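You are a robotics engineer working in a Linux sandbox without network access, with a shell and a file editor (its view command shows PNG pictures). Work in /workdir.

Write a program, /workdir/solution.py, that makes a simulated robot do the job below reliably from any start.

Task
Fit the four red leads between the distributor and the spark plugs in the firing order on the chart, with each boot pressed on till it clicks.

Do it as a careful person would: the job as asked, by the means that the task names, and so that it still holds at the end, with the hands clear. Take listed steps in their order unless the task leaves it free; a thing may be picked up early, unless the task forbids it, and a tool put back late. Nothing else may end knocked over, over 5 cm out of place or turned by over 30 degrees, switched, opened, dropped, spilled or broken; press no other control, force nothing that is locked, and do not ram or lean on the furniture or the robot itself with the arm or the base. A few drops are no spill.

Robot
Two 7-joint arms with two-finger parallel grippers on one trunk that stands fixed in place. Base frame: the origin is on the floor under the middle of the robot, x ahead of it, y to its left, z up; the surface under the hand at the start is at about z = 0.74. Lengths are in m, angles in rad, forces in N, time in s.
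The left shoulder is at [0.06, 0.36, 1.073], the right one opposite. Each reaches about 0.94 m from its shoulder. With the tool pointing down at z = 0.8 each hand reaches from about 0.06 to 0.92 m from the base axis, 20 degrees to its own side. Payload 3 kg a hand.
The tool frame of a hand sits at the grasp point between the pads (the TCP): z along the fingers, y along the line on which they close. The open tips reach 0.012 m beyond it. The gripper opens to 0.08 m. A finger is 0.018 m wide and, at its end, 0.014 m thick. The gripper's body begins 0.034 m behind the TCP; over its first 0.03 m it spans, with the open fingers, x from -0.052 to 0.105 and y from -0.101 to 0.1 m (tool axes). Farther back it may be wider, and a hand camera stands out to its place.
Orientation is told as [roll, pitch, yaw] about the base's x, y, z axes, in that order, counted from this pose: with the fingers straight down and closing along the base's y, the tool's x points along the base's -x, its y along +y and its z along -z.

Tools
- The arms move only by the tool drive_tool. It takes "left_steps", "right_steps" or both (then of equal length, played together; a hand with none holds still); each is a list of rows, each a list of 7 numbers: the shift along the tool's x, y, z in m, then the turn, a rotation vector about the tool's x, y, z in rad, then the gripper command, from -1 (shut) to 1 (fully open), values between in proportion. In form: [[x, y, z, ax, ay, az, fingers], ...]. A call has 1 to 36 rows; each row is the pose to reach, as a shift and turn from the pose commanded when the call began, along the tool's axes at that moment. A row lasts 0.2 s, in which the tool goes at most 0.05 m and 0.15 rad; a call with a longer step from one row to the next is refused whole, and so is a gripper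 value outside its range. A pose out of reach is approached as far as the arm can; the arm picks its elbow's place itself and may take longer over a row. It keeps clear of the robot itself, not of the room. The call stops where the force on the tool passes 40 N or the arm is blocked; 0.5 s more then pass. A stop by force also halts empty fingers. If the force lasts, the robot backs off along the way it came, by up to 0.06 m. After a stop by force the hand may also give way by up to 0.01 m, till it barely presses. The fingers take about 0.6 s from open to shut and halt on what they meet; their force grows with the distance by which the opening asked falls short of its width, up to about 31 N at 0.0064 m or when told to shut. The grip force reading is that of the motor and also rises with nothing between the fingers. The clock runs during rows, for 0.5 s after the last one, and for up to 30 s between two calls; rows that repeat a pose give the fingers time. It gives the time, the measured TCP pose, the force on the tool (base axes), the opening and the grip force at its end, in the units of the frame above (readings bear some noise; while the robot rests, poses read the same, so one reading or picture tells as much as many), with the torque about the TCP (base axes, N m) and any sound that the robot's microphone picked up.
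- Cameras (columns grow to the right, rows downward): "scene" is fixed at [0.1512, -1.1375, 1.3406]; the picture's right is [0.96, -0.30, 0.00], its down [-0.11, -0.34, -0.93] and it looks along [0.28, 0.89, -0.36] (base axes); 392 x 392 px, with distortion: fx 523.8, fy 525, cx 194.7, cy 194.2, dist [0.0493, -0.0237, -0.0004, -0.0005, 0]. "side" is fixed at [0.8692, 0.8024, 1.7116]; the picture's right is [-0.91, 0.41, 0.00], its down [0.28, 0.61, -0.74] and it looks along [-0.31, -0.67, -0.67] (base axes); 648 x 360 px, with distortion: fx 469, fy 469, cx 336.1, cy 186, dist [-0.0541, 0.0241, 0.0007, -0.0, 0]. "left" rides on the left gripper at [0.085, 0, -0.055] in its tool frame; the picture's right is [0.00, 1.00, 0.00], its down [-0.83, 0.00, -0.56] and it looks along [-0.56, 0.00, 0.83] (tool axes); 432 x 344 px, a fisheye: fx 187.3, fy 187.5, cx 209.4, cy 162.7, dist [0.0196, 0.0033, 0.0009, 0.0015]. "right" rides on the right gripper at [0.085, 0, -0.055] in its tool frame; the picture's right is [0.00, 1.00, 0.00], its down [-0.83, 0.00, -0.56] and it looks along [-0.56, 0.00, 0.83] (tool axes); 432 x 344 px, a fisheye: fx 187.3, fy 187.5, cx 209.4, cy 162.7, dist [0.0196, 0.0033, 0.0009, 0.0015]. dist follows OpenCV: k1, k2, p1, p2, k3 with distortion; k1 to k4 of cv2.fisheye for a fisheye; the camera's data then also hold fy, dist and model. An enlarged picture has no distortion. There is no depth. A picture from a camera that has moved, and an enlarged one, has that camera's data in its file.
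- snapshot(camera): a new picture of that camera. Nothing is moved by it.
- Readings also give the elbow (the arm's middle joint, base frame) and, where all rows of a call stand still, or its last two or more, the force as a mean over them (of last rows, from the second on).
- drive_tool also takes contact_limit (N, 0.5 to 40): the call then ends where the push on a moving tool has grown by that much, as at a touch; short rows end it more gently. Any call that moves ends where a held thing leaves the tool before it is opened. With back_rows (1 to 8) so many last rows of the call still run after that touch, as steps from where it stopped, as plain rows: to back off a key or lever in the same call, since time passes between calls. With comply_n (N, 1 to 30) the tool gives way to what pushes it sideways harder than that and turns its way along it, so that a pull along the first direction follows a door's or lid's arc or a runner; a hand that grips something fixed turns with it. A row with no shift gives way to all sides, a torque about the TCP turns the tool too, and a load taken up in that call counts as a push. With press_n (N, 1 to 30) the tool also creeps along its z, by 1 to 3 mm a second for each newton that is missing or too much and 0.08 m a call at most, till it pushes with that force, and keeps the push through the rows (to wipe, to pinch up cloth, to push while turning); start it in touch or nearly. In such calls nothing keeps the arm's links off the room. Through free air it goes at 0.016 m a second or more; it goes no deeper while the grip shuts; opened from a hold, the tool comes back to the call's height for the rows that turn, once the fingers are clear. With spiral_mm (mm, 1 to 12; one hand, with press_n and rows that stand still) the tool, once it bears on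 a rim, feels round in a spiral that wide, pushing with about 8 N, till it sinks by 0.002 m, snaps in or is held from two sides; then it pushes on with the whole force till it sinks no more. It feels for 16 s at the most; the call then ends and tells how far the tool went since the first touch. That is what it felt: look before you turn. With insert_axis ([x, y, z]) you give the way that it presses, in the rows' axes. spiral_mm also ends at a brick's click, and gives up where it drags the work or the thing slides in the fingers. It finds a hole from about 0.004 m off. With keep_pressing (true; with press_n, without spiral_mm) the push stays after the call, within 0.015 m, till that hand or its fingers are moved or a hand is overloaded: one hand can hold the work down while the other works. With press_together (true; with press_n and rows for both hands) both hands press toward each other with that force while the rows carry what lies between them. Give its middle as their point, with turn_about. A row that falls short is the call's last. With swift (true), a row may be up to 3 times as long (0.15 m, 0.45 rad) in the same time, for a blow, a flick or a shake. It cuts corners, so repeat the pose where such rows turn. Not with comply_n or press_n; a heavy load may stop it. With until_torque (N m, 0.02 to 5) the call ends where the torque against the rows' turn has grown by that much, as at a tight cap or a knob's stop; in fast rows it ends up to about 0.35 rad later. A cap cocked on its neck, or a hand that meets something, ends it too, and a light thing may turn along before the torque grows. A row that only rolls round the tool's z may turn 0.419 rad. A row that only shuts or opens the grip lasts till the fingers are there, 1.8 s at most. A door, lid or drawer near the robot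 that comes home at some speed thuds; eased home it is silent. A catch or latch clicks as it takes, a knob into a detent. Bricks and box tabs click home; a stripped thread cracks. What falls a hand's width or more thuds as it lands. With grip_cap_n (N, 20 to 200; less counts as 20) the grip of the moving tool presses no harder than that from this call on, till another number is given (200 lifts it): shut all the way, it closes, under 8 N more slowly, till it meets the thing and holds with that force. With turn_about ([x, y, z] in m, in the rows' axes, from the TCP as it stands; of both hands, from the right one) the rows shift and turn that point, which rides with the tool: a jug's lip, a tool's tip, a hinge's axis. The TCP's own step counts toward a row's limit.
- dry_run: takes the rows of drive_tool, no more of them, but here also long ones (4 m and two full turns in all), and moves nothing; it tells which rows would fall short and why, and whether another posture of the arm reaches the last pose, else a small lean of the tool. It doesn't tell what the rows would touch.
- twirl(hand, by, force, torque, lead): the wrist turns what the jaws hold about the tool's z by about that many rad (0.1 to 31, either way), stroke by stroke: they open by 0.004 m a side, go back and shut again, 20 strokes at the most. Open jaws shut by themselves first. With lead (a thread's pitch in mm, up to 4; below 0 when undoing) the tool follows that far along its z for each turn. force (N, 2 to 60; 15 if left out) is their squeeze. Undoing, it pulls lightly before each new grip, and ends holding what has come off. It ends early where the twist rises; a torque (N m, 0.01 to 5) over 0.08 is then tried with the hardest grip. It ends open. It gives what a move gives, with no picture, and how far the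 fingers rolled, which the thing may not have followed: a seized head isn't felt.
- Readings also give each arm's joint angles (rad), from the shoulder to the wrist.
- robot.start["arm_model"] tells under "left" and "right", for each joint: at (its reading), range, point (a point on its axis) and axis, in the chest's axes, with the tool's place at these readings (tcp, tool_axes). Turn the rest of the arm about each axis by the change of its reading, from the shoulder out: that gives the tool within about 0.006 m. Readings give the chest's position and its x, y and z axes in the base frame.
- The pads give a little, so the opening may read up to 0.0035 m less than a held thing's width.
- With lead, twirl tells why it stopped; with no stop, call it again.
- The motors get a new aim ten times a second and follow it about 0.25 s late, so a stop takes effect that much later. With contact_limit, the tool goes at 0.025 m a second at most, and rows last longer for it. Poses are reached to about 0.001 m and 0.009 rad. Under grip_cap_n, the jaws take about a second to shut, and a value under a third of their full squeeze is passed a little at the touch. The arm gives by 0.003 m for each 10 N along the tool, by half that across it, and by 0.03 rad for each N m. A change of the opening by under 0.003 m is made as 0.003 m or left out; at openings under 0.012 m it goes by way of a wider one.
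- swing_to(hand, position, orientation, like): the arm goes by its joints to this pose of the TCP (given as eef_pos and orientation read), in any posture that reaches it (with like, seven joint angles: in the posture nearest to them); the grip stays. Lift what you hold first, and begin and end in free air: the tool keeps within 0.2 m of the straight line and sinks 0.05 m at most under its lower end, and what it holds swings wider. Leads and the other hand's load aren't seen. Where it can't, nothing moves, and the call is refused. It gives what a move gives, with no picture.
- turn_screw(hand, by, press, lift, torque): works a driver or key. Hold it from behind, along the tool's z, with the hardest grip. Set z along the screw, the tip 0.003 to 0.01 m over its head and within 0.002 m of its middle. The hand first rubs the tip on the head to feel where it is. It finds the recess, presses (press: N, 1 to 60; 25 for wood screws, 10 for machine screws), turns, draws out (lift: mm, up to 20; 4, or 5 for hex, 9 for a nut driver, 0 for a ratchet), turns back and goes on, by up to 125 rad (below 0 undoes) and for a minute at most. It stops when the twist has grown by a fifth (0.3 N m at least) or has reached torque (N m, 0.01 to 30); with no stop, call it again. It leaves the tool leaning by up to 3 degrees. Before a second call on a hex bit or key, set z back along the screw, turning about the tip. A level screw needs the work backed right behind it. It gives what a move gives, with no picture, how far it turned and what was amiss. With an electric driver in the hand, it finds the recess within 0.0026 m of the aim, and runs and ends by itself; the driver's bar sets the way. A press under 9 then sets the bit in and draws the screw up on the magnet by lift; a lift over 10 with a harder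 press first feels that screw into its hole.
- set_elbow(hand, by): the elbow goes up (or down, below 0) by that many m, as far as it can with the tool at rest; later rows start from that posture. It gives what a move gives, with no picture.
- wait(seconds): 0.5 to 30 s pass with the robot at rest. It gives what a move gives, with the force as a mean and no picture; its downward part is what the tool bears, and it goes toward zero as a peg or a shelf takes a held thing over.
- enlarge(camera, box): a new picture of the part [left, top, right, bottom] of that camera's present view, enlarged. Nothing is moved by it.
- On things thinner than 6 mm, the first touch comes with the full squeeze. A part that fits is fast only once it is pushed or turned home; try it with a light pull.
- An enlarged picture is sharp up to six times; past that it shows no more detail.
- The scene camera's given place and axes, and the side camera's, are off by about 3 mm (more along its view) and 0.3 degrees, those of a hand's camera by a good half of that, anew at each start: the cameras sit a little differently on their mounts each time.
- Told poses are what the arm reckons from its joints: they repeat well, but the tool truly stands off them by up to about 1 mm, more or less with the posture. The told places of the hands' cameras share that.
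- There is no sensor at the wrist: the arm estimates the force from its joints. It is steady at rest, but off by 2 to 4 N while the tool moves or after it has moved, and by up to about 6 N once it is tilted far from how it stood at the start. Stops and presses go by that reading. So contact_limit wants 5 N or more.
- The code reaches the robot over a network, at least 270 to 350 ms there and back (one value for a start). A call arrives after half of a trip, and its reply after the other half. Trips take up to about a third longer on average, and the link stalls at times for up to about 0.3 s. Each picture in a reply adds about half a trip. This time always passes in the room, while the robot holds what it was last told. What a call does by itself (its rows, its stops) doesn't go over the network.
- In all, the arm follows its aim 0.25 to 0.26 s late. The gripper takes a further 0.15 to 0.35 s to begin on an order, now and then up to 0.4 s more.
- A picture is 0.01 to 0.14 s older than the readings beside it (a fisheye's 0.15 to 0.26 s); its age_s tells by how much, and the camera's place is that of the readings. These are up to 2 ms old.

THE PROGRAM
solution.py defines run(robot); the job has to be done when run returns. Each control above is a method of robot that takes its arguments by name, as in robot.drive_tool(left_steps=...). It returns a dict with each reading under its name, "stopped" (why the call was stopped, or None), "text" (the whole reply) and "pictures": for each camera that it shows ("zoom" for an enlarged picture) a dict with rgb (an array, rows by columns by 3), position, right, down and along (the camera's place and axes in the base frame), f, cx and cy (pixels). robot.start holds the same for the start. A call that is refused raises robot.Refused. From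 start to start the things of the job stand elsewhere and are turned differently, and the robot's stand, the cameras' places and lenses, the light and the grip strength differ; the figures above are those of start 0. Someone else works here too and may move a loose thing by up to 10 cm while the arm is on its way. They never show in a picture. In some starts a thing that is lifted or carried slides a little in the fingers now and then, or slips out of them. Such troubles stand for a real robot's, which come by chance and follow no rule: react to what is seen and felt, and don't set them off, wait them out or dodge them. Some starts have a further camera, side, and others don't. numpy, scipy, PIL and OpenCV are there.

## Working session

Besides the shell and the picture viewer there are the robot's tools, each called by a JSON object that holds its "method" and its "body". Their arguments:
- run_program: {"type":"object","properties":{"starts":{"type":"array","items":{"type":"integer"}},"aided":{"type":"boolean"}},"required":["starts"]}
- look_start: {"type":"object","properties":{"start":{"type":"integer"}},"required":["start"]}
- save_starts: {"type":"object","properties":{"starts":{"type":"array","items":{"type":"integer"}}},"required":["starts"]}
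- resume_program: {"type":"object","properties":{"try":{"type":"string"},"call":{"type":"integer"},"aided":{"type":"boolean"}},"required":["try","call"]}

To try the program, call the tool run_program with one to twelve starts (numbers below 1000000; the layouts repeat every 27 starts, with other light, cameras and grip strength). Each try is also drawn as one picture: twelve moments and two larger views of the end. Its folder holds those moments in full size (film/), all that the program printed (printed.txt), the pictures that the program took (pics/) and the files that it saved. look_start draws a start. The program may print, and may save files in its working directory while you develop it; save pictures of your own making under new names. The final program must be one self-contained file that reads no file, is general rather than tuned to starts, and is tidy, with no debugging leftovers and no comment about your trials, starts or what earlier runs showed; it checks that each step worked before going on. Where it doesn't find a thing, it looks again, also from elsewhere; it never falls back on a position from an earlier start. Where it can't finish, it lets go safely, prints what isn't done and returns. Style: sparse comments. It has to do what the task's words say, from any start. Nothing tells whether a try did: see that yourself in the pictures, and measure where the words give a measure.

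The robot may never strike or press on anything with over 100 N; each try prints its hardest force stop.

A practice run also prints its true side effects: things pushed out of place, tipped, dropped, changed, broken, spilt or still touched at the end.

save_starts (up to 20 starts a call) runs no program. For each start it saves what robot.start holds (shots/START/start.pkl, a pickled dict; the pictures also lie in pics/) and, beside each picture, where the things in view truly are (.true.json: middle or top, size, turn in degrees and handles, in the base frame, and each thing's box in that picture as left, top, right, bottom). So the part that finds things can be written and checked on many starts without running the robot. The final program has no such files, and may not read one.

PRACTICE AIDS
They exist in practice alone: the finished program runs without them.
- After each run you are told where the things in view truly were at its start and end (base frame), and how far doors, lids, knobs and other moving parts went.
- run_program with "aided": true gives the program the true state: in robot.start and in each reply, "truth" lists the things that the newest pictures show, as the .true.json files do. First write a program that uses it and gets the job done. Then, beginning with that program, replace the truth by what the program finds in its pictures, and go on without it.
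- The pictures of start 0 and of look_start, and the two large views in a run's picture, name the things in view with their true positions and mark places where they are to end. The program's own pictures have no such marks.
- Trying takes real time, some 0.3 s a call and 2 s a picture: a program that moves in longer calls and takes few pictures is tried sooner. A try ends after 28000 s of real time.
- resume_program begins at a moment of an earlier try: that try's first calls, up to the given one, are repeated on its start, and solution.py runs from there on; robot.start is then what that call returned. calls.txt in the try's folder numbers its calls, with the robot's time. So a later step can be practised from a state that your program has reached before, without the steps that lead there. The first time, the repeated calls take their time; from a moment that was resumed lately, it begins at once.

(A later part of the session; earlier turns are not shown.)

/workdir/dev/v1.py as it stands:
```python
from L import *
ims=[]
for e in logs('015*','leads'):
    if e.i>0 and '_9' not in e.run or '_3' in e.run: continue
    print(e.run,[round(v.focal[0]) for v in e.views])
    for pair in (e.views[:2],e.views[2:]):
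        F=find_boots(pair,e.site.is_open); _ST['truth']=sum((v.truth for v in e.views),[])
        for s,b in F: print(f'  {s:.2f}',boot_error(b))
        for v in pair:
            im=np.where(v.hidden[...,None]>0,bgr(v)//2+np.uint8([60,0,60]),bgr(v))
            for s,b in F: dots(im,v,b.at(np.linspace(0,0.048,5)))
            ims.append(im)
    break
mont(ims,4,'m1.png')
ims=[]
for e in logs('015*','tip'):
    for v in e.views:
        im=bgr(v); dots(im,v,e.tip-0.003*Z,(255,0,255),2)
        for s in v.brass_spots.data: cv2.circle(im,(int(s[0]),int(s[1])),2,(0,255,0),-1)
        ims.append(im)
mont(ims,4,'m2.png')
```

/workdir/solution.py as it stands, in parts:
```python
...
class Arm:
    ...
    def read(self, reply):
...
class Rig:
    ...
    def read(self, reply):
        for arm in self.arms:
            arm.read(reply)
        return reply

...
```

View /workdir/runs/040_start166/film.png

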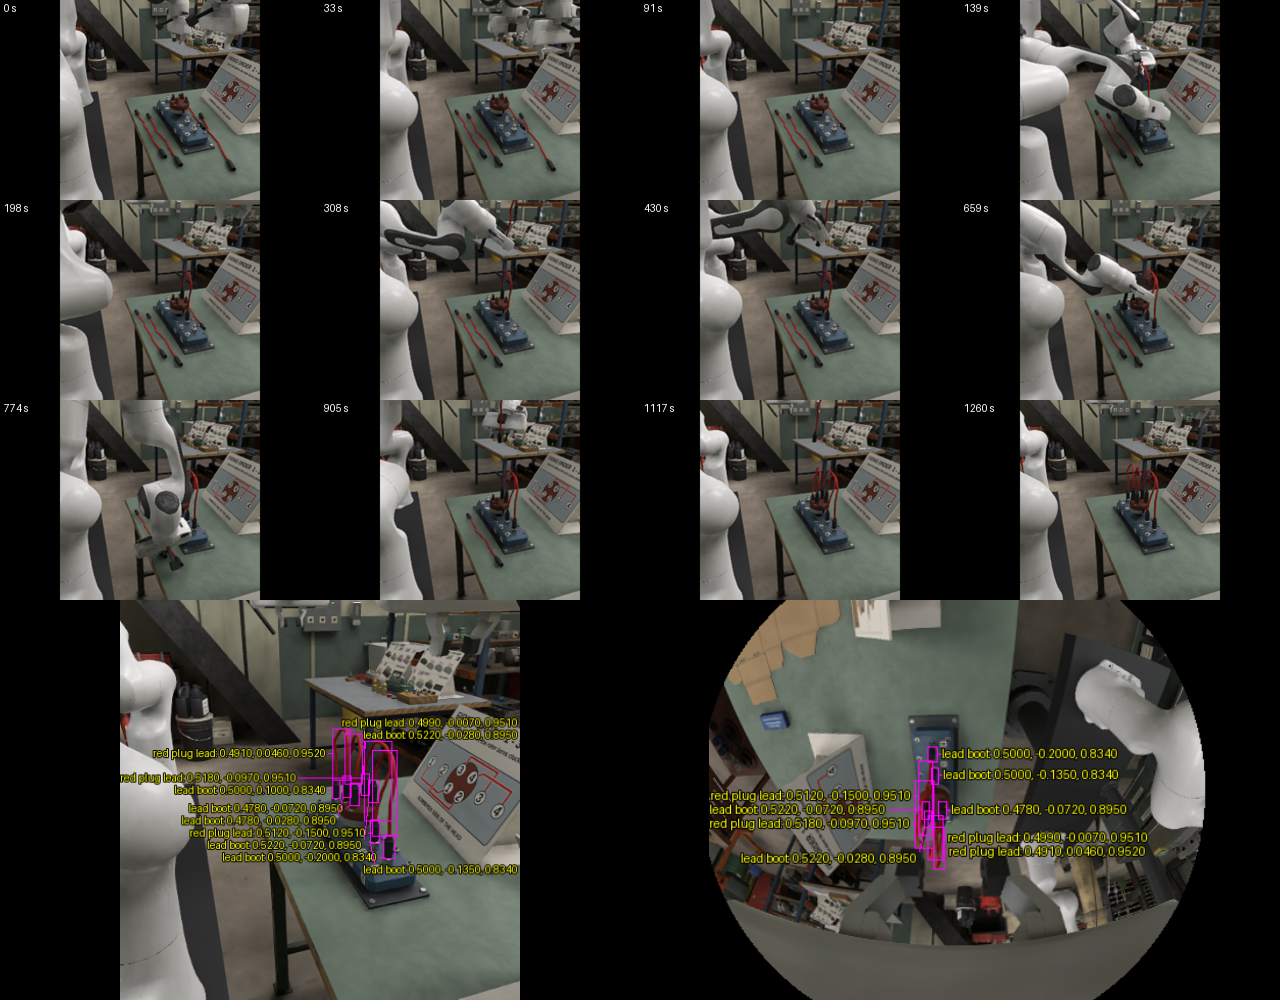

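{"method": "run_program", "body": {"starts": [541,570,599,628,657,686,715,744,773,802,831,860], "aided": false}}

```text
start 541: the program ran to its end; ended at 862 s after 508 calls; force stops 0; side effects: none; picture: runs/041_start541/film.png
truly, at the start (base frame, m): red plug lead middle [0.418, 0.011, 0.744]; lead boot middle [0.426, 0.183, 0.749], turned -7.0 degrees; lead boot middle [0.41, -0.161, 0.749], turned -10.0 degrees; red plug lead middle [0.446, -0.112, 0.744]; lead boot middle [0.452, 0.06, 0.749], turned -8.0 degrees; lead boot middle [0.44, -0.284, 0.749], turned -178.0 degrees; red plug lead middle [0.717, 0.003, 0.755]; lead boot middle [0.688, 0.169, 0.751], turned 15.0 degrees; lead boot middle [0.701, -0.166, 0.749], turned 169.0 degrees; red plug lead middle [0.676, -0.155, 0.748]; lead boot middle [0.714, 0.012, 0.749], turned -10.0 degrees; lead boot middle [0.62, -0.318, 0.75], turned 169.0 degrees; firing order chart middle [0.845, -0.083, 0.873], turned -91.0 degrees
truly, at the end (base frame, m): red plug lead middle [0.533, 0.047, 0.951]; lead boot middle [0.55, 0.1, 0.834], turned -175.0 degrees; lead boot middle [0.528, -0.028, 0.895], turned -36.0 degrees; red plug lead middle [0.542, -0.007, 0.953]; lead boot middle [0.55, 0.035, 0.834], turned -87.0 degrees; lead boot middle [0.528, -0.072, 0.895], turned -113.0 degrees; red plug lead middle [0.556, -0.147, 0.951]; lead boot middle [0.572, -0.072, 0.895], turned -104.0 degrees; lead boot middle [0.55, -0.2, 0.834], turned -82.0 degrees; red plug lead middle [0.566, -0.096, 0.951]; lead boot middle [0.572, -0.027, 0.896], turned 60.0 degrees; lead boot middle [0.551, -0.135, 0.835], turned 103.0 degrees
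truly, parts that move: brown mailer right lid wing turns from 90 (shut) to 0 (open) degrees: 0 at the start, 0 to 0 on the way, 0 at the end; brown mailer tuck flap turns from 90 (shut) to 0 (open) degrees: -0 at the start, -0 to -0 on the way, -0 at the end
Trying again: the lead slipped out of the fingers

start 570: the program ran to its end; ended at 738 s after 447 calls; force stops 0; side effects: none; picture: runs/041_start570/film.png
truly, at the start (base frame, m): red plug lead middle [0.298, 0.088, 0.744]; lead boot middle [0.316, 0.259, 0.749], turned -7.0 degrees; lead boot middle [0.284, -0.083, 0.749], turned 0.0 degrees; red plug lead middle [0.271, -0.001, 0.744]; lead boot middle [0.289, 0.17, 0.749], turned 12.0 degrees; lead boot middle [0.254, -0.172, 0.749], turned 179.0 degrees; red plug lead middle [0.504, 0.113, 0.744]; lead boot middle [0.512, 0.285, 0.749], turned -7.0 degrees; lead boot middle [0.497, -0.059, 0.749], turned -10.0 degrees; red plug lead middle [0.565, 0.029, 0.744]; lead boot middle [0.567, 0.201, 0.749], turned -6.0 degrees; lead boot middle [0.563, -0.143, 0.749], turned -176.0 degrees; firing order chart middle [0.716, 0.023, 0.873], turned -97.0 degrees
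truly, at the end (base frame, m): red plug lead middle [0.399, 0.044, 0.952]; lead boot middle [0.4, 0.085, 0.834], turned -48.0 degrees; lead boot middle [0.378, -0.022, 0.895], turned -166.0 degrees; red plug lead middle [0.392, 0.096, 0.952]; lead boot middle [0.4, 0.15, 0.834], turned -91.0 degrees; lead boot middle [0.378, 0.022, 0.895], turned -110.0 degrees; red plug lead middle [0.403, -0.045, 0.952]; lead boot middle [0.422, 0.022, 0.895], turned -144.0 degrees; lead boot middle [0.4, -0.085, 0.834], turned -46.0 degrees; red plug lead middle [0.407, -0.095, 0.952]; lead boot middle [0.422, -0.022, 0.895], turned -121.0 degrees; lead boot middle [0.4, -0.15, 0.834], turned -91.0 degrees
truly, parts that move: brown mailer right lid wing turns from 90 (shut) to 0 (open) degrees: 0 at the start, 0 to 0 on the way, 0 at the end

start 599: the program ran to its end; ended at 862 s after 496 calls; force stops 0; side effects: none; picture: runs/041_start599/film.png
truly, at the start (base frame, m): red plug lead middle [0.411, 0.008, 0.744]; lead boot middle [0.408, 0.18, 0.749], turned -3.0 degrees; lead boot middle [0.415, -0.164, 0.749], turned -6.0 degrees; red plug lead middle [0.444, -0.07, 0.744]; lead boot middle [0.45, 0.102, 0.749], turned -8.0 degrees; lead boot middle [0.437, -0.242, 0.749], turned -178.0 degrees; red plug lead middle [0.665, -0.096, 0.744]; lead boot middle [0.664, 0.076, 0.749], turned -4.0 degrees; lead boot middle [0.667, -0.268, 0.749], turned -7.0 degrees; red plug lead middle [0.7, -0.171, 0.744]; lead boot middle [0.697, 0.002, 0.749], turned -5.0 degrees; lead boot middle [0.704, -0.342, 0.749], turned -175.0 degrees; firing order chart middle [0.841, -0.087, 0.873], turned -88.0 degrees
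truly, at the end (base frame, m): red plug lead middle [0.549, -0.006, 0.952]; lead boot middle [0.55, 0.035, 0.834], turned -47.0 degrees; lead boot middle [0.528, -0.072, 0.895], turned -167.0 degrees; red plug lead middle [0.543, 0.047, 0.952]; lead boot middle [0.55, 0.1, 0.834], turned -89.0 degrees; lead boot middle [0.529, -0.028, 0.895], turned -106.0 degrees; red plug lead middle [0.563, -0.145, 0.951]; lead boot middle [0.573, -0.072, 0.895], turned 1.0 degrees; lead boot middle [0.55, -0.2, 0.834], turned 174.0 degrees; red plug lead middle [0.568, -0.097, 0.952]; lead boot middle [0.572, -0.028, 0.895], turned -89.0 degrees; lead boot middle [0.55, -0.135, 0.834], turned -111.0 degrees
truly, parts that move: brown mailer right lid wing turns from 90 (shut) to 0 (open) degrees: 0 at the start, 0 to 0 on the way, 0 at the end; brown mailer tuck flap turns from 90 (shut) to 0 (open) degrees: -0 at the start, -0 to -0 on the way, -0 at the end; brown mailer right back ear turns from 90 (shut) to 0 (open) degrees: 0 at the start, 0 to 0 on the way, 0 at the end
Trying again: the lead slipped out of the fingers

start 628: the program ran to its end; ended at 746 s after 463 calls; force stops 0; side effects: none; picture: runs/041_start628/film.png
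truly, at the start (base frame, m): red plug lead middle [0.44, 0.256, 0.742]; lead boot middle [0.529, 0.395, 0.708], turned -21.0 degrees; lead boot middle [0.339, 0.118, 0.74], turned 143.0 degrees; red plug lead middle [0.43, 0.054, 0.745]; lead boot middle [0.397, 0.223, 0.752], turned -18.0 degrees; lead boot middle [0.465, -0.115, 0.749], turned -168.0 degrees; red plug lead middle [0.676, 0.037, 0.744]; lead boot middle [0.679, 0.21, 0.749], turned -5.0 degrees; lead boot middle [0.674, -0.135, 0.749], turned -8.0 degrees; red plug lead middle [0.697, -0.034, 0.744]; lead boot middle [0.707, 0.138, 0.749], turned -9.0 degrees; lead boot middle [0.687, -0.205, 0.749], turned -179.0 degrees; firing order chart middle [0.851, -0.018, 0.873], turned -94.0 degrees
truly, at the end (base frame, m): red plug lead middle [0.54, 0.045, 0.95]; lead boot middle [0.55, 0.1, 0.834], turned 99.0 degrees; lead boot middle [0.527, -0.028, 0.896], turned 34.0 degrees; red plug lead middle [0.545, -0.009, 0.954]; lead boot middle [0.55, 0.035, 0.835], turned -36.0 degrees; lead boot middle [0.528, -0.072, 0.895], turned -135.0 degrees; red plug lead middle [0.569, -0.095, 0.952]; lead boot middle [0.572, -0.028, 0.895], turned -76.0 degrees; lead boot middle [0.55, -0.135, 0.834], turned -138.0 degrees; red plug lead middle [0.562, -0.15, 0.95]; lead boot middle [0.572, -0.072, 0.895], turned 3.0 degrees; lead boot middle [0.55, -0.2, 0.834], turned -179.0 degrees
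truly, parts that move: brown mailer right lid wing turns from 90 (shut) to 0 (open) degrees: 0 at the start, 0 to 0 on the way, 0 at the end; brown mailer right back ear turns from 90 (shut) to 0 (open) degrees: 0 at the start, 0 to 0 on the way, 0 at the end; brown mailer tuck flap turns from 90 (shut) to 0 (open) degrees: -0 at the start, -0 to -0 on the way, -0 at the end

start 657: the program ran to its end; ended at 850 s after 550 calls; force stops 0; side effects: none; picture: runs/041_start657/film.png
truly, at the start (base frame, m): red plug lead middle [0.397, -0.065, 0.744]; lead boot middle [0.398, 0.107, 0.749], turned -5.0 degrees; lead boot middle [0.397, -0.237, 0.749], turned -8.0 degrees; red plug lead middle [0.445, -0.139, 0.744]; lead boot middle [0.435, 0.032, 0.749], turned -2.0 degrees; lead boot middle [0.455, -0.311, 0.749], turned -172.0 degrees; red plug lead middle [0.652, 0.078, 0.744]; lead boot middle [0.63, 0.248, 0.749], turned 3.0 degrees; lead boot middle [0.674, -0.093, 0.749], turned 0.0 degrees; red plug lead middle [0.691, -0.095, 0.744]; lead boot middle [0.686, 0.077, 0.749], turned -4.0 degrees; lead boot middle [0.697, -0.267, 0.749], turned -174.0 degrees; leaflet middle [0.621, -0.69, 0.873], turned 90.0 degrees
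truly, at the end (base frame, m): red plug lead middle [0.544, 0.046, 0.952]; lead boot middle [0.55, 0.1, 0.834], turned -88.0 degrees; lead boot middle [0.529, -0.028, 0.895], turned -113.0 degrees; red plug lead middle [0.543, -0.007, 0.953]; lead boot middle [0.55, 0.035, 0.834], turned -89.0 degrees; lead boot middle [0.528, -0.072, 0.895], turned -111.0 degrees; red plug lead middle [0.55, -0.148, 0.95]; lead boot middle [0.572, -0.072, 0.895], turned 153.0 degrees; lead boot middle [0.55, -0.2, 0.834], turned 13.0 degrees; red plug lead middle [0.56, -0.096, 0.953]; lead boot middle [0.572, -0.029, 0.895], turned -89.0 degrees; lead boot middle [0.55, -0.135, 0.835], turned -69.0 degrees
truly, parts that move: brown mailer right lid wing turns from 90 (shut) to 0 (open) degrees: 0 at the start, 0 to 0 on the way, 0 at the end; brown mailer right back ear turns from 90 (shut) to 0 (open) degrees: 0 at the start, 0 to 0 on the way, 0 at the end; brown mailer tuck flap turns from 90 (shut) to 0 (open) degrees: -0 at the start, -0 to -0 on the way, -0 at the end
Trying again: the lead slipped out of the fingers

start 686: the program ran to its end; ended at 766 s after 456 calls; force stops 0; side effects: none; picture: runs/041_start686/film.png
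truly, at the start (base frame, m): red plug lead middle [0.402, 0.067, 0.744]; lead boot middle [0.414, 0.238, 0.749], turned -9.0 degrees; lead boot middle [0.391, -0.105, 0.749], turned -11.0 degrees; red plug lead middle [0.455, -0.138, 0.744]; lead boot middle [0.434, 0.032, 0.749], turned 1.0 degrees; lead boot middle [0.477, -0.309, 0.749], turned -169.0 degrees; red plug lead middle [0.651, 0.07, 0.744]; lead boot middle [0.635, 0.241, 0.749], turned 1.0 degrees; lead boot middle [0.666, -0.101, 0.749], turned -2.0 degrees; red plug lead middle [0.692, -0.117, 0.744]; lead boot middle [0.686, 0.055, 0.749], turned -4.0 degrees; lead boot middle [0.697, -0.289, 0.749], turned -174.0 degrees; firing order chart middle [0.859, -0.18, 0.873], turned -88.0 degrees
truly, at the end (base frame, m): red plug lead middle [0.548, -0.003, 0.952]; lead boot middle [0.55, 0.035, 0.834], turned -2.0 degrees; lead boot middle [0.528, -0.072, 0.895], turned -178.0 degrees; red plug lead middle [0.542, 0.047, 0.952]; lead boot middle [0.55, 0.1, 0.834], turned -89.0 degrees; lead boot middle [0.528, -0.028, 0.895], turned -104.0 degrees; red plug lead middle [0.563, -0.094, 0.952]; lead boot middle [0.572, -0.028, 0.895], turned -77.0 degrees; lead boot middle [0.55, -0.135, 0.834], turned -136.0 degrees; red plug lead middle [0.558, -0.146, 0.952]; lead boot middle [0.572, -0.072, 0.895], turned -105.0 degrees; lead boot middle [0.55, -0.2, 0.834], turned -82.0 degrees
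truly, parts that move: brown mailer right lid wing turns from 90 (shut) to 0 (open) degrees: 0 at the start, 0 to 0 on the way, 0 at the end; brown mailer tuck flap turns from 90 (shut) to 0 (open) degrees: -0 at the start, -0 to -0 on the way, -0 at the end

start 715: the program ran to its end; ended at 784 s after 461 calls; force stops 0; side effects: none; picture: runs/041_start715/film.png
truly, at the start (base frame, m): red plug lead middle [0.419, 0.036, 0.744]; lead boot middle [0.43, 0.208, 0.749], turned 2.0 degrees; lead boot middle [0.408, -0.136, 0.749], turned 12.0 degrees; red plug lead middle [0.427, -0.084, 0.744]; lead boot middle [0.446, 0.087, 0.749], turned -4.0 degrees; lead boot middle [0.414, -0.256, 0.749], turned 162.0 degrees; red plug lead middle [0.664, -0.034, 0.744]; lead boot middle [0.663, 0.138, 0.749], turned -4.0 degrees; lead boot middle [0.665, -0.207, 0.749], turned -7.0 degrees; red plug lead middle [0.705, -0.18, 0.744]; lead boot middle [0.688, -0.009, 0.749], turned 0.0 degrees; lead boot middle [0.723, -0.352, 0.749], turned -170.0 degrees; firing order chart middle [0.866, 0.042, 0.873], turned -91.0 degrees
truly, at the end (base frame, m): red plug lead middle [0.551, -0.007, 0.952]; lead boot middle [0.55, 0.035, 0.834], turned -51.0 degrees; lead boot middle [0.528, -0.072, 0.895], turned -177.0 degrees; red plug lead middle [0.542, 0.046, 0.952]; lead boot middle [0.55, 0.1, 0.834], turned -88.0 degrees; lead boot middle [0.528, -0.028, 0.895], turned -111.0 degrees; red plug lead middle [0.555, -0.147, 0.951]; lead boot middle [0.572, -0.072, 0.895], turned -100.0 degrees; lead boot middle [0.55, -0.2, 0.834], turned -83.0 degrees; red plug lead middle [0.564, -0.096, 0.952]; lead boot middle [0.572, -0.028, 0.895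], turned -89.0 degrees; lead boot middle [0.55, -0.135, 0.834], turned -113.0 degrees
truly, parts that move: brown mailer right lid wing turns from 90 (shut) to 0 (open) degrees: 0 at the start, 0 to 0 on the way, 0 at the end; brown mailer tuck flap turns from 90 (shut) to 0 (open) degrees: -0 at the start, -0 to -0 on the way, -0 at the end; brown mailer right back ear turns from 90 (shut) to 0 (open) degrees: 0 at the start, 0 to 0 on the way, 0 at the end; brown mailer lid turns from 90 (shut) to 0 (open) degrees: -0 at the start, -0 to -0 on the way, -0 at the end

start 744: the program ran to its end; ended at 788 s after 458 calls; force stops 0; side effects: none; picture: runs/041_start744/film.png
truly, at the start (base frame, m): red plug lead middle [0.395, 0.057, 0.744]; lead boot middle [0.394, 0.229, 0.749], turned -4.0 degrees; lead boot middle [0.398, -0.115, 0.749], turned -7.0 degrees; red plug lead middle [0.438, -0.071, 0.744]; lead boot middle [0.436, 0.101, 0.749], turned -4.0 degrees; lead boot middle [0.442, -0.243, 0.749], turned -174.0 degrees; red plug lead middle [0.656, -0.015, 0.744]; lead boot middle [0.651, 0.156, 0.749], turned 3.0 degrees; lead boot middle [0.647, -0.187, 0.749], turned 175.0 degrees; red plug lead middle [0.655, -0.216, 0.744]; lead boot middle [0.71, -0.053, 0.749], turned -13.0 degrees; lead boot middle [0.601, -0.379, 0.749], turned 151.0 degrees; firing order chart middle [0.844, -0.083, 0.873], turned -90.0 degrees
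truly, at the end (base frame, m): red plug lead middle [0.549, -0.005, 0.952]; lead boot middle [0.55, 0.035, 0.834], turned -48.0 degrees; lead boot middle [0.528, -0.072, 0.895], turned -166.0 degrees; red plug lead middle [0.542, 0.047, 0.952]; lead boot middle [0.55, 0.1, 0.834], turned -89.0 degrees; lead boot middle [0.528, -0.028, 0.896], turned -109.0 degrees; red plug lead middle [0.556, -0.147, 0.951]; lead boot middle [0.572, -0.072, 0.895], turned -101.0 degrees; lead boot middle [0.55, -0.2, 0.834], turned -84.0 degrees; red plug lead middle [0.563, -0.095, 0.953]; lead boot middle [0.572, -0.028, 0.895], turned -90.0 degrees; lead boot middle [0.55, -0.135, 0.834], turned -66.0 degrees
truly, parts that move: brown mailer tuck flap turns from 90 (shut) to 0 (open) degrees: -0 at the start, -0 to -0 on the way, -0 at the end; brown mailer right lid wing turns from 90 (shut) to 0 (open) degrees: 0 at the start, 0 to 0 on the way, 0 at the end; brown mailer lid turns from 90 (shut) to 0 (open) degrees: -0 at the start, -0 to -0 on the way, -0 at the end

start 773: the program ran to its end; ended at 780 s after 445 calls; force stops 0; side effects: none; picture: runs/041_start773/film.png
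truly, at the start (base frame, m): red plug lead middle [0.243, 0.076, 0.744]; lead boot middle [0.24, 0.248, 0.749], turned -4.0 degrees; lead boot middle [0.246, -0.096, 0.749], turned -6.0 degrees; red plug lead middle [0.281, 0.013, 0.744]; lead boot middle [0.28, 0.185, 0.749], turned -5.0 degrees; lead boot middle [0.283, -0.159, 0.749], turned -175.0 degrees; red plug lead middle [0.493, 0.085, 0.744]; lead boot middle [0.484, 0.256, 0.749], turned -2.0 degrees; lead boot middle [0.502, -0.087, 0.749], turned -5.0 degrees; red plug lead middle [0.56, -0.117, 0.744]; lead boot middle [0.564, 0.055, 0.749], turned -7.0 degrees; lead boot middle [0.556, -0.289, 0.749], turned -177.0 degrees; firing order chart middle [0.731, 0.019, 0.873], turned -88.0 degrees
truly, at the end (base frame, m): red plug lead middle [0.4, 0.045, 0.952]; lead boot middle [0.4, 0.085, 0.834], turned -48.0 degrees; lead boot middle [0.378, -0.022, 0.895], turned -170.0 degrees; red plug lead middle [0.398, 0.09, 0.951]; lead boot middle [0.4, 0.15, 0.834], turned -33.0 degrees; lead boot middle [0.378, 0.022, 0.895], turned 175.0 degrees; red plug lead middle [0.408, -0.097, 0.952]; lead boot middle [0.422, -0.022, 0.895], turned -119.0 degrees; lead boot middle [0.4, -0.15, 0.834], turned -91.0 degrees; red plug lead middle [0.409, -0.047, 0.952]; lead boot middle [0.422, 0.022, 0.895], turned -90.0 degrees; lead boot middle [0.4, -0.085, 0.834], turned -112.0 degrees
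truly, parts that move: brown mailer right lid wing turns from 90 (shut) to 0 (open) degrees: 0 at the start, 0 to 0 on the way, 0 at the end; brown mailer tuck flap turns from 90 (shut) to 0 (open) degrees: -0 at the start, -0 to -0 on the way, -0 at the end; brown mailer right back ear turns from 90 (shut) to 0 (open) degrees: 0 at the start, 0 to 0 on the way, 0 at the end; brown mailer lid turns from 90 (shut) to 0 (open) degrees: -0 at the start, -0 to -0 on the way, -0 at the end

start 802: the program ran to its end; ended at 763 s after 453 calls; force stops 0; side effects: none; picture: runs/041_start802/film.png
truly, at the start (base frame, m): red plug lead middle [0.405, -0.087, 0.744]; lead boot middle [0.415, 0.084, 0.749], turned -8.0 degrees; lead boot middle [0.395, -0.259, 0.749], turned -11.0 degrees; red plug lead middle [0.454, -0.081, 0.744]; lead boot middle [0.454, 0.091, 0.749], turned -6.0 degrees; lead boot middle [0.454, -0.253, 0.749], turned -176.0 degrees; red plug lead middle [0.596, -0.093, 0.791]; lead boot middle [0.687, 0.046, 0.754], turned -22.0 degrees; lead boot middle [0.478, -0.214, 0.79], turned 127.0 degrees; red plug lead middle [0.69, -0.173, 0.744]; lead boot middle [0.728, -0.005, 0.749], turned 29.0 degrees; lead boot middle [0.646, -0.339, 0.749], turned 143.0 degrees; firing order chart middle [0.867, -0.09, 0.873], turned -94.0 degrees
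truly, at the end (base frame, m): red plug lead middle [0.544, -0.006, 0.953]; lead boot middle [0.55, 0.035, 0.834], turned -88.0 degrees; lead boot middle [0.528, -0.072, 0.895], turned -110.0 degrees; red plug lead middle [0.542, 0.046, 0.952]; lead boot middle [0.55, 0.1, 0.834], turned -87.0 degrees; lead boot middle [0.528, -0.028, 0.895], turned -111.0 degrees; red plug lead middle [0.569, -0.095, 0.95]; lead boot middle [0.572, -0.028, 0.895], turned 42.0 degrees; lead boot middle [0.55, -0.135, 0.834], turned 103.0 degrees; red plug lead middle [0.563, -0.15, 0.95]; lead boot middle [0.572, -0.072, 0.895], turned 5.0 degrees; lead boot middle [0.55, -0.2, 0.834], turned 179.0 degrees
truly, parts that move: brown mailer right lid wing turns from 90 (shut) to 0 (open) degrees: 0 at the start, 0 to 0 on the way, 0 at the end; brown mailer tuck flap turns from 90 (shut) to 0 (open) degrees: -0 at the start, -0 to -0 on the way, -0 at the end; brown mailer lid turns from 90 (shut) to 0 (open) degrees: -0 at the start, -0 to -0 on the way, -0 at the end

start 831: the program ran to its end; ended at 803 s after 451 calls; force stops 0; side effects: none; picture: runs/041_start831/film.png
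truly, at the start (base frame, m): red plug lead middle [0.45, 0.02, 0.744]; lead boot middle [0.42, 0.189, 0.749], turned 9.0 degrees; lead boot middle [0.469, -0.151, 0.749], turned 0.0 degrees; red plug lead middle [0.427, -0.087, 0.747]; lead boot middle [0.461, 0.081, 0.75], turned -100.0 degrees; lead boot middle [0.39, -0.255, 0.75], turned -102.0 degrees; red plug lead middle [0.653, -0.092, 0.744]; lead boot middle [0.653, 0.08, 0.749], turned -5.0 degrees; lead boot middle [0.654, -0.265, 0.749], turned -8.0 degrees; red plug lead middle [0.719, -0.016, 0.744]; lead boot middle [0.722, 0.156, 0.749], turned -7.0 degrees; lead boot middle [0.716, -0.188, 0.749], turned -177.0 degrees
truly, at the end (base frame, m): red plug lead middle [0.548, 0.047, 0.951]; lead boot middle [0.55, 0.099, 0.834], turned -28.0 degrees; lead boot middle [0.528, -0.028, 0.895], turned 172.0 degrees; red plug lead middle [0.544, -0.006, 0.951]; lead boot middle [0.55, 0.035, 0.834], turned 91.0 degrees; lead boot middle [0.528, -0.072, 0.895], turned 71.0 degrees; red plug lead middle [0.562, -0.095, 0.953]; lead boot middle [0.572, -0.028, 0.896], turned -88.0 degrees; lead boot middle [0.55, -0.135, 0.835], turned -112.0 degrees; red plug lead middle [0.558, -0.146, 0.952]; lead boot middle [0.572, -0.072, 0.896], turned -104.0 degrees; lead boot middle [0.55, -0.2, 0.834], turned -82.0 degrees
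truly, parts that move: brown mailer right lid wing turns from 90 (shut) to 0 (open) degrees: 0 at the start, 0 to 0 on the way, 0 at the end; brown mailer tuck flap turns from 90 (shut) to 0 (open) degrees: -0 at the start, -0 to -0 on the way, -0 at the end; brown mailer right back ear turns from 90 (shut) to 0 (open) degrees: 0 at the start, 0 to 0 on the way, 0 at the end

start 860: the program ran to its end; ended at 785 s after 452 calls; force stops 0; side effects: none; picture: runs/041_start860/film.png
truly, at the start (base frame, m): red plug lead middle [0.404, 0.056, 0.75]; lead boot middle [0.393, 0.227, 0.75], turned -161.0 degrees; lead boot middle [0.427, -0.115, 0.75], turned 1.0 degrees; red plug lead middle [0.415, -0.058, 0.744]; lead boot middle [0.44, 0.112, 0.749], turned 171.0 degrees; lead boot middle [0.405, -0.229, 0.749], turned 0.0 degrees; red plug lead middle [0.65, -0.043, 0.744]; lead boot middle [0.648, 0.129, 0.749], turned -4.0 degrees; lead boot middle [0.652, -0.215, 0.749], turned -7.0 degrees; red plug lead middle [0.69, -0.193, 0.744]; lead boot middle [0.717, -0.023, 0.749], turned -15.0 degrees; lead boot middle [0.663, -0.363, 0.749], turned 175.0 degrees; firing order chart middle [0.883, -0.022, 0.873], turned -85.0 degrees
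truly, at the end (base frame, m): red plug lead middle [0.542, -0.006, 0.952]; lead boot middle [0.55, 0.035, 0.834], turned 136.0 degrees; lead boot middle [0.529, -0.072, 0.895], turned -5.0 degrees; red plug lead middle [0.541, 0.047, 0.951]; lead boot middle [0.55, 0.1, 0.834], turned -90.0 degrees; lead boot middle [0.528, -0.028, 0.895], turned -109.0 degrees; red plug lead middle [0.563, -0.145, 0.951]; lead boot middle [0.573, -0.072, 0.895], turned 2.0 degrees; lead boot middle [0.55, -0.2, 0.834], turned 160.0 degrees; red plug lead middle [0.567, -0.097, 0.952]; lead boot middle [0.572, -0.028, 0.896], turned -88.0 degrees; lead boot middle [0.55, -0.135, 0.834], turned -113.0 degrees
truly, parts that move: brown mailer right lid wing turns from 90 (shut) to 0 (open) degrees: 0 at the start, 0 to 0 on the way, 0 at the end; brown mailer tuck flap turns from 90 (shut) to 0 (open) degrees: -0 at the start, -0 to -0 on the way, -0 at the end; brown mailer lid turns from 90 (shut) to 0 (open) degrees: -0 at the start, -0 to -0 on the way, -0 at the end; brown mailer right back ear turns from 90 (shut) to 0 (open) degrees: 0 at the start, 0 to 0 on the way, 0 at the end
```

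{"method": "run_program", "body": {"starts": [888,916,944], "aided": false}}

```text
start 888: the program ran to its end; ended at 815 s after 476 calls; force stops 0; side effects: none; picture: runs/042_start888/film.png
truly, at the start (base frame, m): red plug lead middle [0.438, 0.053, 0.744]; lead boot middle [0.435, 0.225, 0.749], turned -4.0 degrees; lead boot middle [0.44, -0.12, 0.749], turned -7.0 degrees; red plug lead middle [0.487, 0.017, 0.744]; lead boot middle [0.495, 0.189, 0.749], turned -8.0 degrees; lead boot middle [0.48, -0.155, 0.749], turned -178.0 degrees; red plug lead middle [0.684, 0.117, 0.744]; lead boot middle [0.665, 0.288, 0.749], turned 2.0 degrees; lead boot middle [0.704, -0.053, 0.749], turned -1.0 degrees; red plug lead middle [0.741, 0.056, 0.744]; lead boot middle [0.721, 0.227, 0.749], turned 1.0 degrees; lead boot middle [0.761, -0.115, 0.749], turned -169.0 degrees; firing order chart middle [0.91, -0.126, 0.873], turned -85.0 degrees
truly, at the end (base frame, m): red plug lead middle [0.593, 0.044, 0.953]; lead boot middle [0.6, 0.085, 0.834], turned -128.0 degrees; lead boot middle [0.578, -0.022, 0.895], turned -113.0 degrees; red plug lead middle [0.592, 0.096, 0.952]; lead boot middle [0.6, 0.15, 0.834], turned -88.0 degrees; lead boot middle [0.578, 0.022, 0.895], turned -114.0 degrees; red plug lead middle [0.612, -0.044, 0.953]; lead boot middle [0.622, 0.022, 0.896], turned -75.0 degrees; lead boot middle [0.6, -0.085, 0.834], turned -136.0 degrees; red plug lead middle [0.607, -0.096, 0.951]; lead boot middle [0.622, -0.022, 0.895], turned -107.0 degrees; lead boot middle [0.6, -0.15, 0.834], turned -102.0 degrees
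truly, parts that move: brown mailer right lid wing turns from 90 (shut) to 0 (open) degrees: 0 at the start, 0 to 0 on the way, 0 at the end

start 916: the program ran to its end; ended at 784 s after 458 calls; force stops 0; side effects: none; picture: runs/042_start916/film.png
truly, at the start (base frame, m): red plug lead middle [0.404, -0.024, 0.744]; lead boot middle [0.405, 0.148, 0.749], turned -5.0 degrees; lead boot middle [0.403, -0.196, 0.749], turned -8.0 degrees; red plug lead middle [0.451, -0.096, 0.744]; lead boot middle [0.457, 0.076, 0.749], turned -8.0 degrees; lead boot middle [0.445, -0.268, 0.749], turned -177.0 degrees; red plug lead middle [0.67, 0.058, 0.744]; lead boot middle [0.692, 0.228, 0.749], turned -12.0 degrees; lead boot middle [0.648, -0.113, 0.749], turned -15.0 degrees; red plug lead middle [0.68, -0.106, 0.744]; lead boot middle [0.693, 0.066, 0.749], turned -10.0 degrees; lead boot middle [0.666, -0.277, 0.749], turned 180.0 degrees; firing order chart middle [0.855, -0.13, 0.873], turned -98.0 degrees
truly, at the end (base frame, m): red plug lead middle [0.544, -0.006, 0.953]; lead boot middle [0.55, 0.035, 0.834], turned -89.0 degrees; lead boot middle [0.528, -0.072, 0.895], turned -112.0 degrees; red plug lead middle [0.541, 0.046, 0.952]; lead boot middle [0.55, 0.1, 0.834], turned -89.0 degrees; lead boot middle [0.528, -0.028, 0.895], turned -109.0 degrees; red plug lead middle [0.556, -0.146, 0.952]; lead boot middle [0.572, -0.072, 0.895], turned -104.0 degrees; lead boot middle [0.55, -0.2, 0.834], turned -87.0 degrees; red plug lead middle [0.563, -0.097, 0.953]; lead boot middle [0.572, -0.028, 0.895], turned -88.0 degrees; lead boot middle [0.55, -0.135, 0.835], turned -112.0 degrees
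truly, parts that move: brown mailer right lid wing turns from 90 (shut) to 0 (open) degrees: 0 at the start, 0 to 0 on the way, 0 at the end; brown mailer tuck flap turns from 90 (shut) to 0 (open) degrees: -0 at the start, -0 to -0 on the way, -0 at the end; brown mailer right back ear turns from 90 (shut) to 0 (open) degrees: 0 at the start, 0 to 0 on the way, 0 at the end

start 944: the program ran to its end; ended at 1259 s after 779 calls; force stops 0; side effects: none; picture: runs/042_start944/film.png
truly, at the start (base frame, m): red plug lead middle [0.407, 0.081, 0.744]; lead boot middle [0.42, 0.253, 0.749], turned -9.0 degrees; lead boot middle [0.396, -0.09, 0.749], turned -11.0 degrees; red plug lead middle [0.435, -0.109, 0.744]; lead boot middle [0.445, 0.063, 0.749], turned -9.0 degrees; lead boot middle [0.425, -0.281, 0.749], turned -179.0 degrees; red plug lead middle [0.664, 0.009, 0.744]; lead boot middle [0.68, 0.181, 0.749], turned -10.0 degrees; lead boot middle [0.647, -0.162, 0.749], turned -13.0 degrees; red plug lead middle [0.735, -0.067, 0.744]; lead boot middle [0.703, 0.102, 0.749], turned 5.0 degrees; lead boot middle [0.768, -0.236, 0.749], turned -165.0 degrees; firing order chart middle [0.859, 0.08, 0.873], turned -83.0 degrees
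truly, at the end (base frame, m): red plug lead middle [0.555, -0.147, 0.952]; lead boot middle [0.572, -0.072, 0.895], turned -111.0 degrees; lead boot middle [0.55, -0.2, 0.835], turned -66.0 degrees; red plug lead middle [0.551, -0.008, 0.953]; lead boot middle [0.55, 0.035, 0.834], turned -88.0 degrees; lead boot middle [0.529, -0.072, 0.896], turned -108.0 degrees; red plug lead middle [0.555, 0.044, 0.949]; lead boot middle [0.55, 0.1, 0.834], turned -40.0 degrees; lead boot middle [0.528, -0.028, 0.895], turned 115.0 degrees; red plug lead middle [0.564, -0.097, 0.952]; lead boot middle [0.572, -0.028, 0.895], turned -89.0 degrees; lead boot middle [0.55, -0.135, 0.834], turned -112.0 degrees
truly, parts that move: brown mailer right lid wing turns from 90 (shut) to 0 (open) degrees: 0 at the start, 0 to 0 on the way, 0 at the end; brown mailer right back ear turns from 90 (shut) to 0 (open) degrees: 0 at the start, 0 to 0 on the way, 0 at the end; brown mailer tuck flap turns from 90 (shut) to 0 (open) degrees: -0 at the start, -0 to -0 on the way, -0 at the end
Trying again: the boot has shifted in the fingers
Trying again: the lead slipped out of the fingers
Trying again: no loose lead was found that a hand can take
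Trying again: the boot has shifted in the fingers
Trying again: the boot has shifted in the fingers
```

```bash
cd /workdir; cmp solution.py dev/keep/v1.py && echo same; python3 - <<'E'
import cv2,glob
fs=sorted(glob.glob('/workdir/runs/041_start686/pics/*.png'))
z=[f for f in fs if 'zoom' in f]
print(len(fs),z[:2],z[-2:])
ims=[cv2.imread(f) for f in z[:2]+z[-2:]]
ims=[cv2.resize(i,(480,480)) for i in ims]
cv2.imwrite('/workdir/dev/m2.png',cv2.hconcat(ims))
E
```

```text
same
122 ['/workdir/runs/041_start686/pics/004_zoom.png', '/workdir/runs/041_start686/pics/005_zoom.png'] ['/workdir/runs/041_start686/pics/504_zoom.png', '/workdir/runs/041_start686/pics/505_zoom.png']
```

```bash
cd /workdir && wc -l solution.py && cmp solution.py dev/keep/v1.py && echo same && python -c "import ast;ast.parse(open('solution.py').read());print('ok')" && grep -n "open(\|pickle\|np.load\|imread\|truth" solution.py | head
```

```text
1677 solution.py
same
ok
827:    def is_open(self, points):
891:    spots = spots[site.is_open(spots) & (sum(view.sample(view.red, spots) > 0.6 for view in views) >= 3)]
```

View /workdir/dev/m2.png

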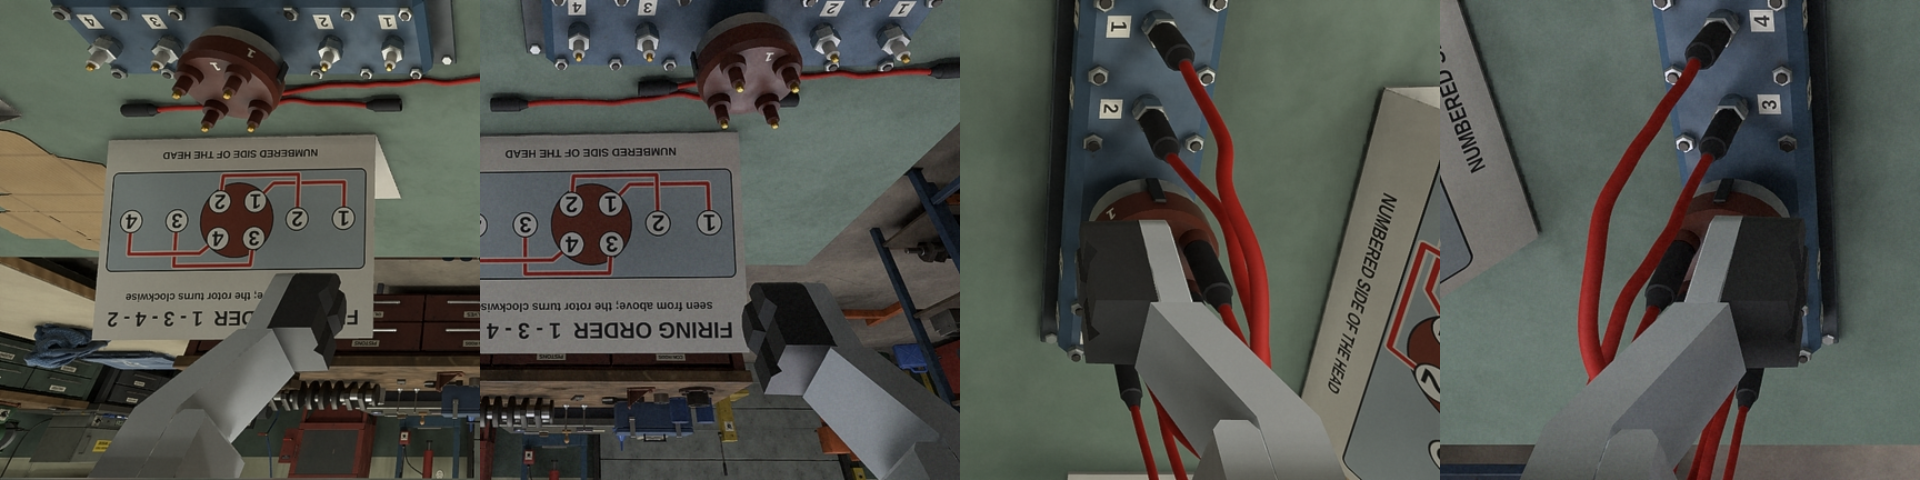

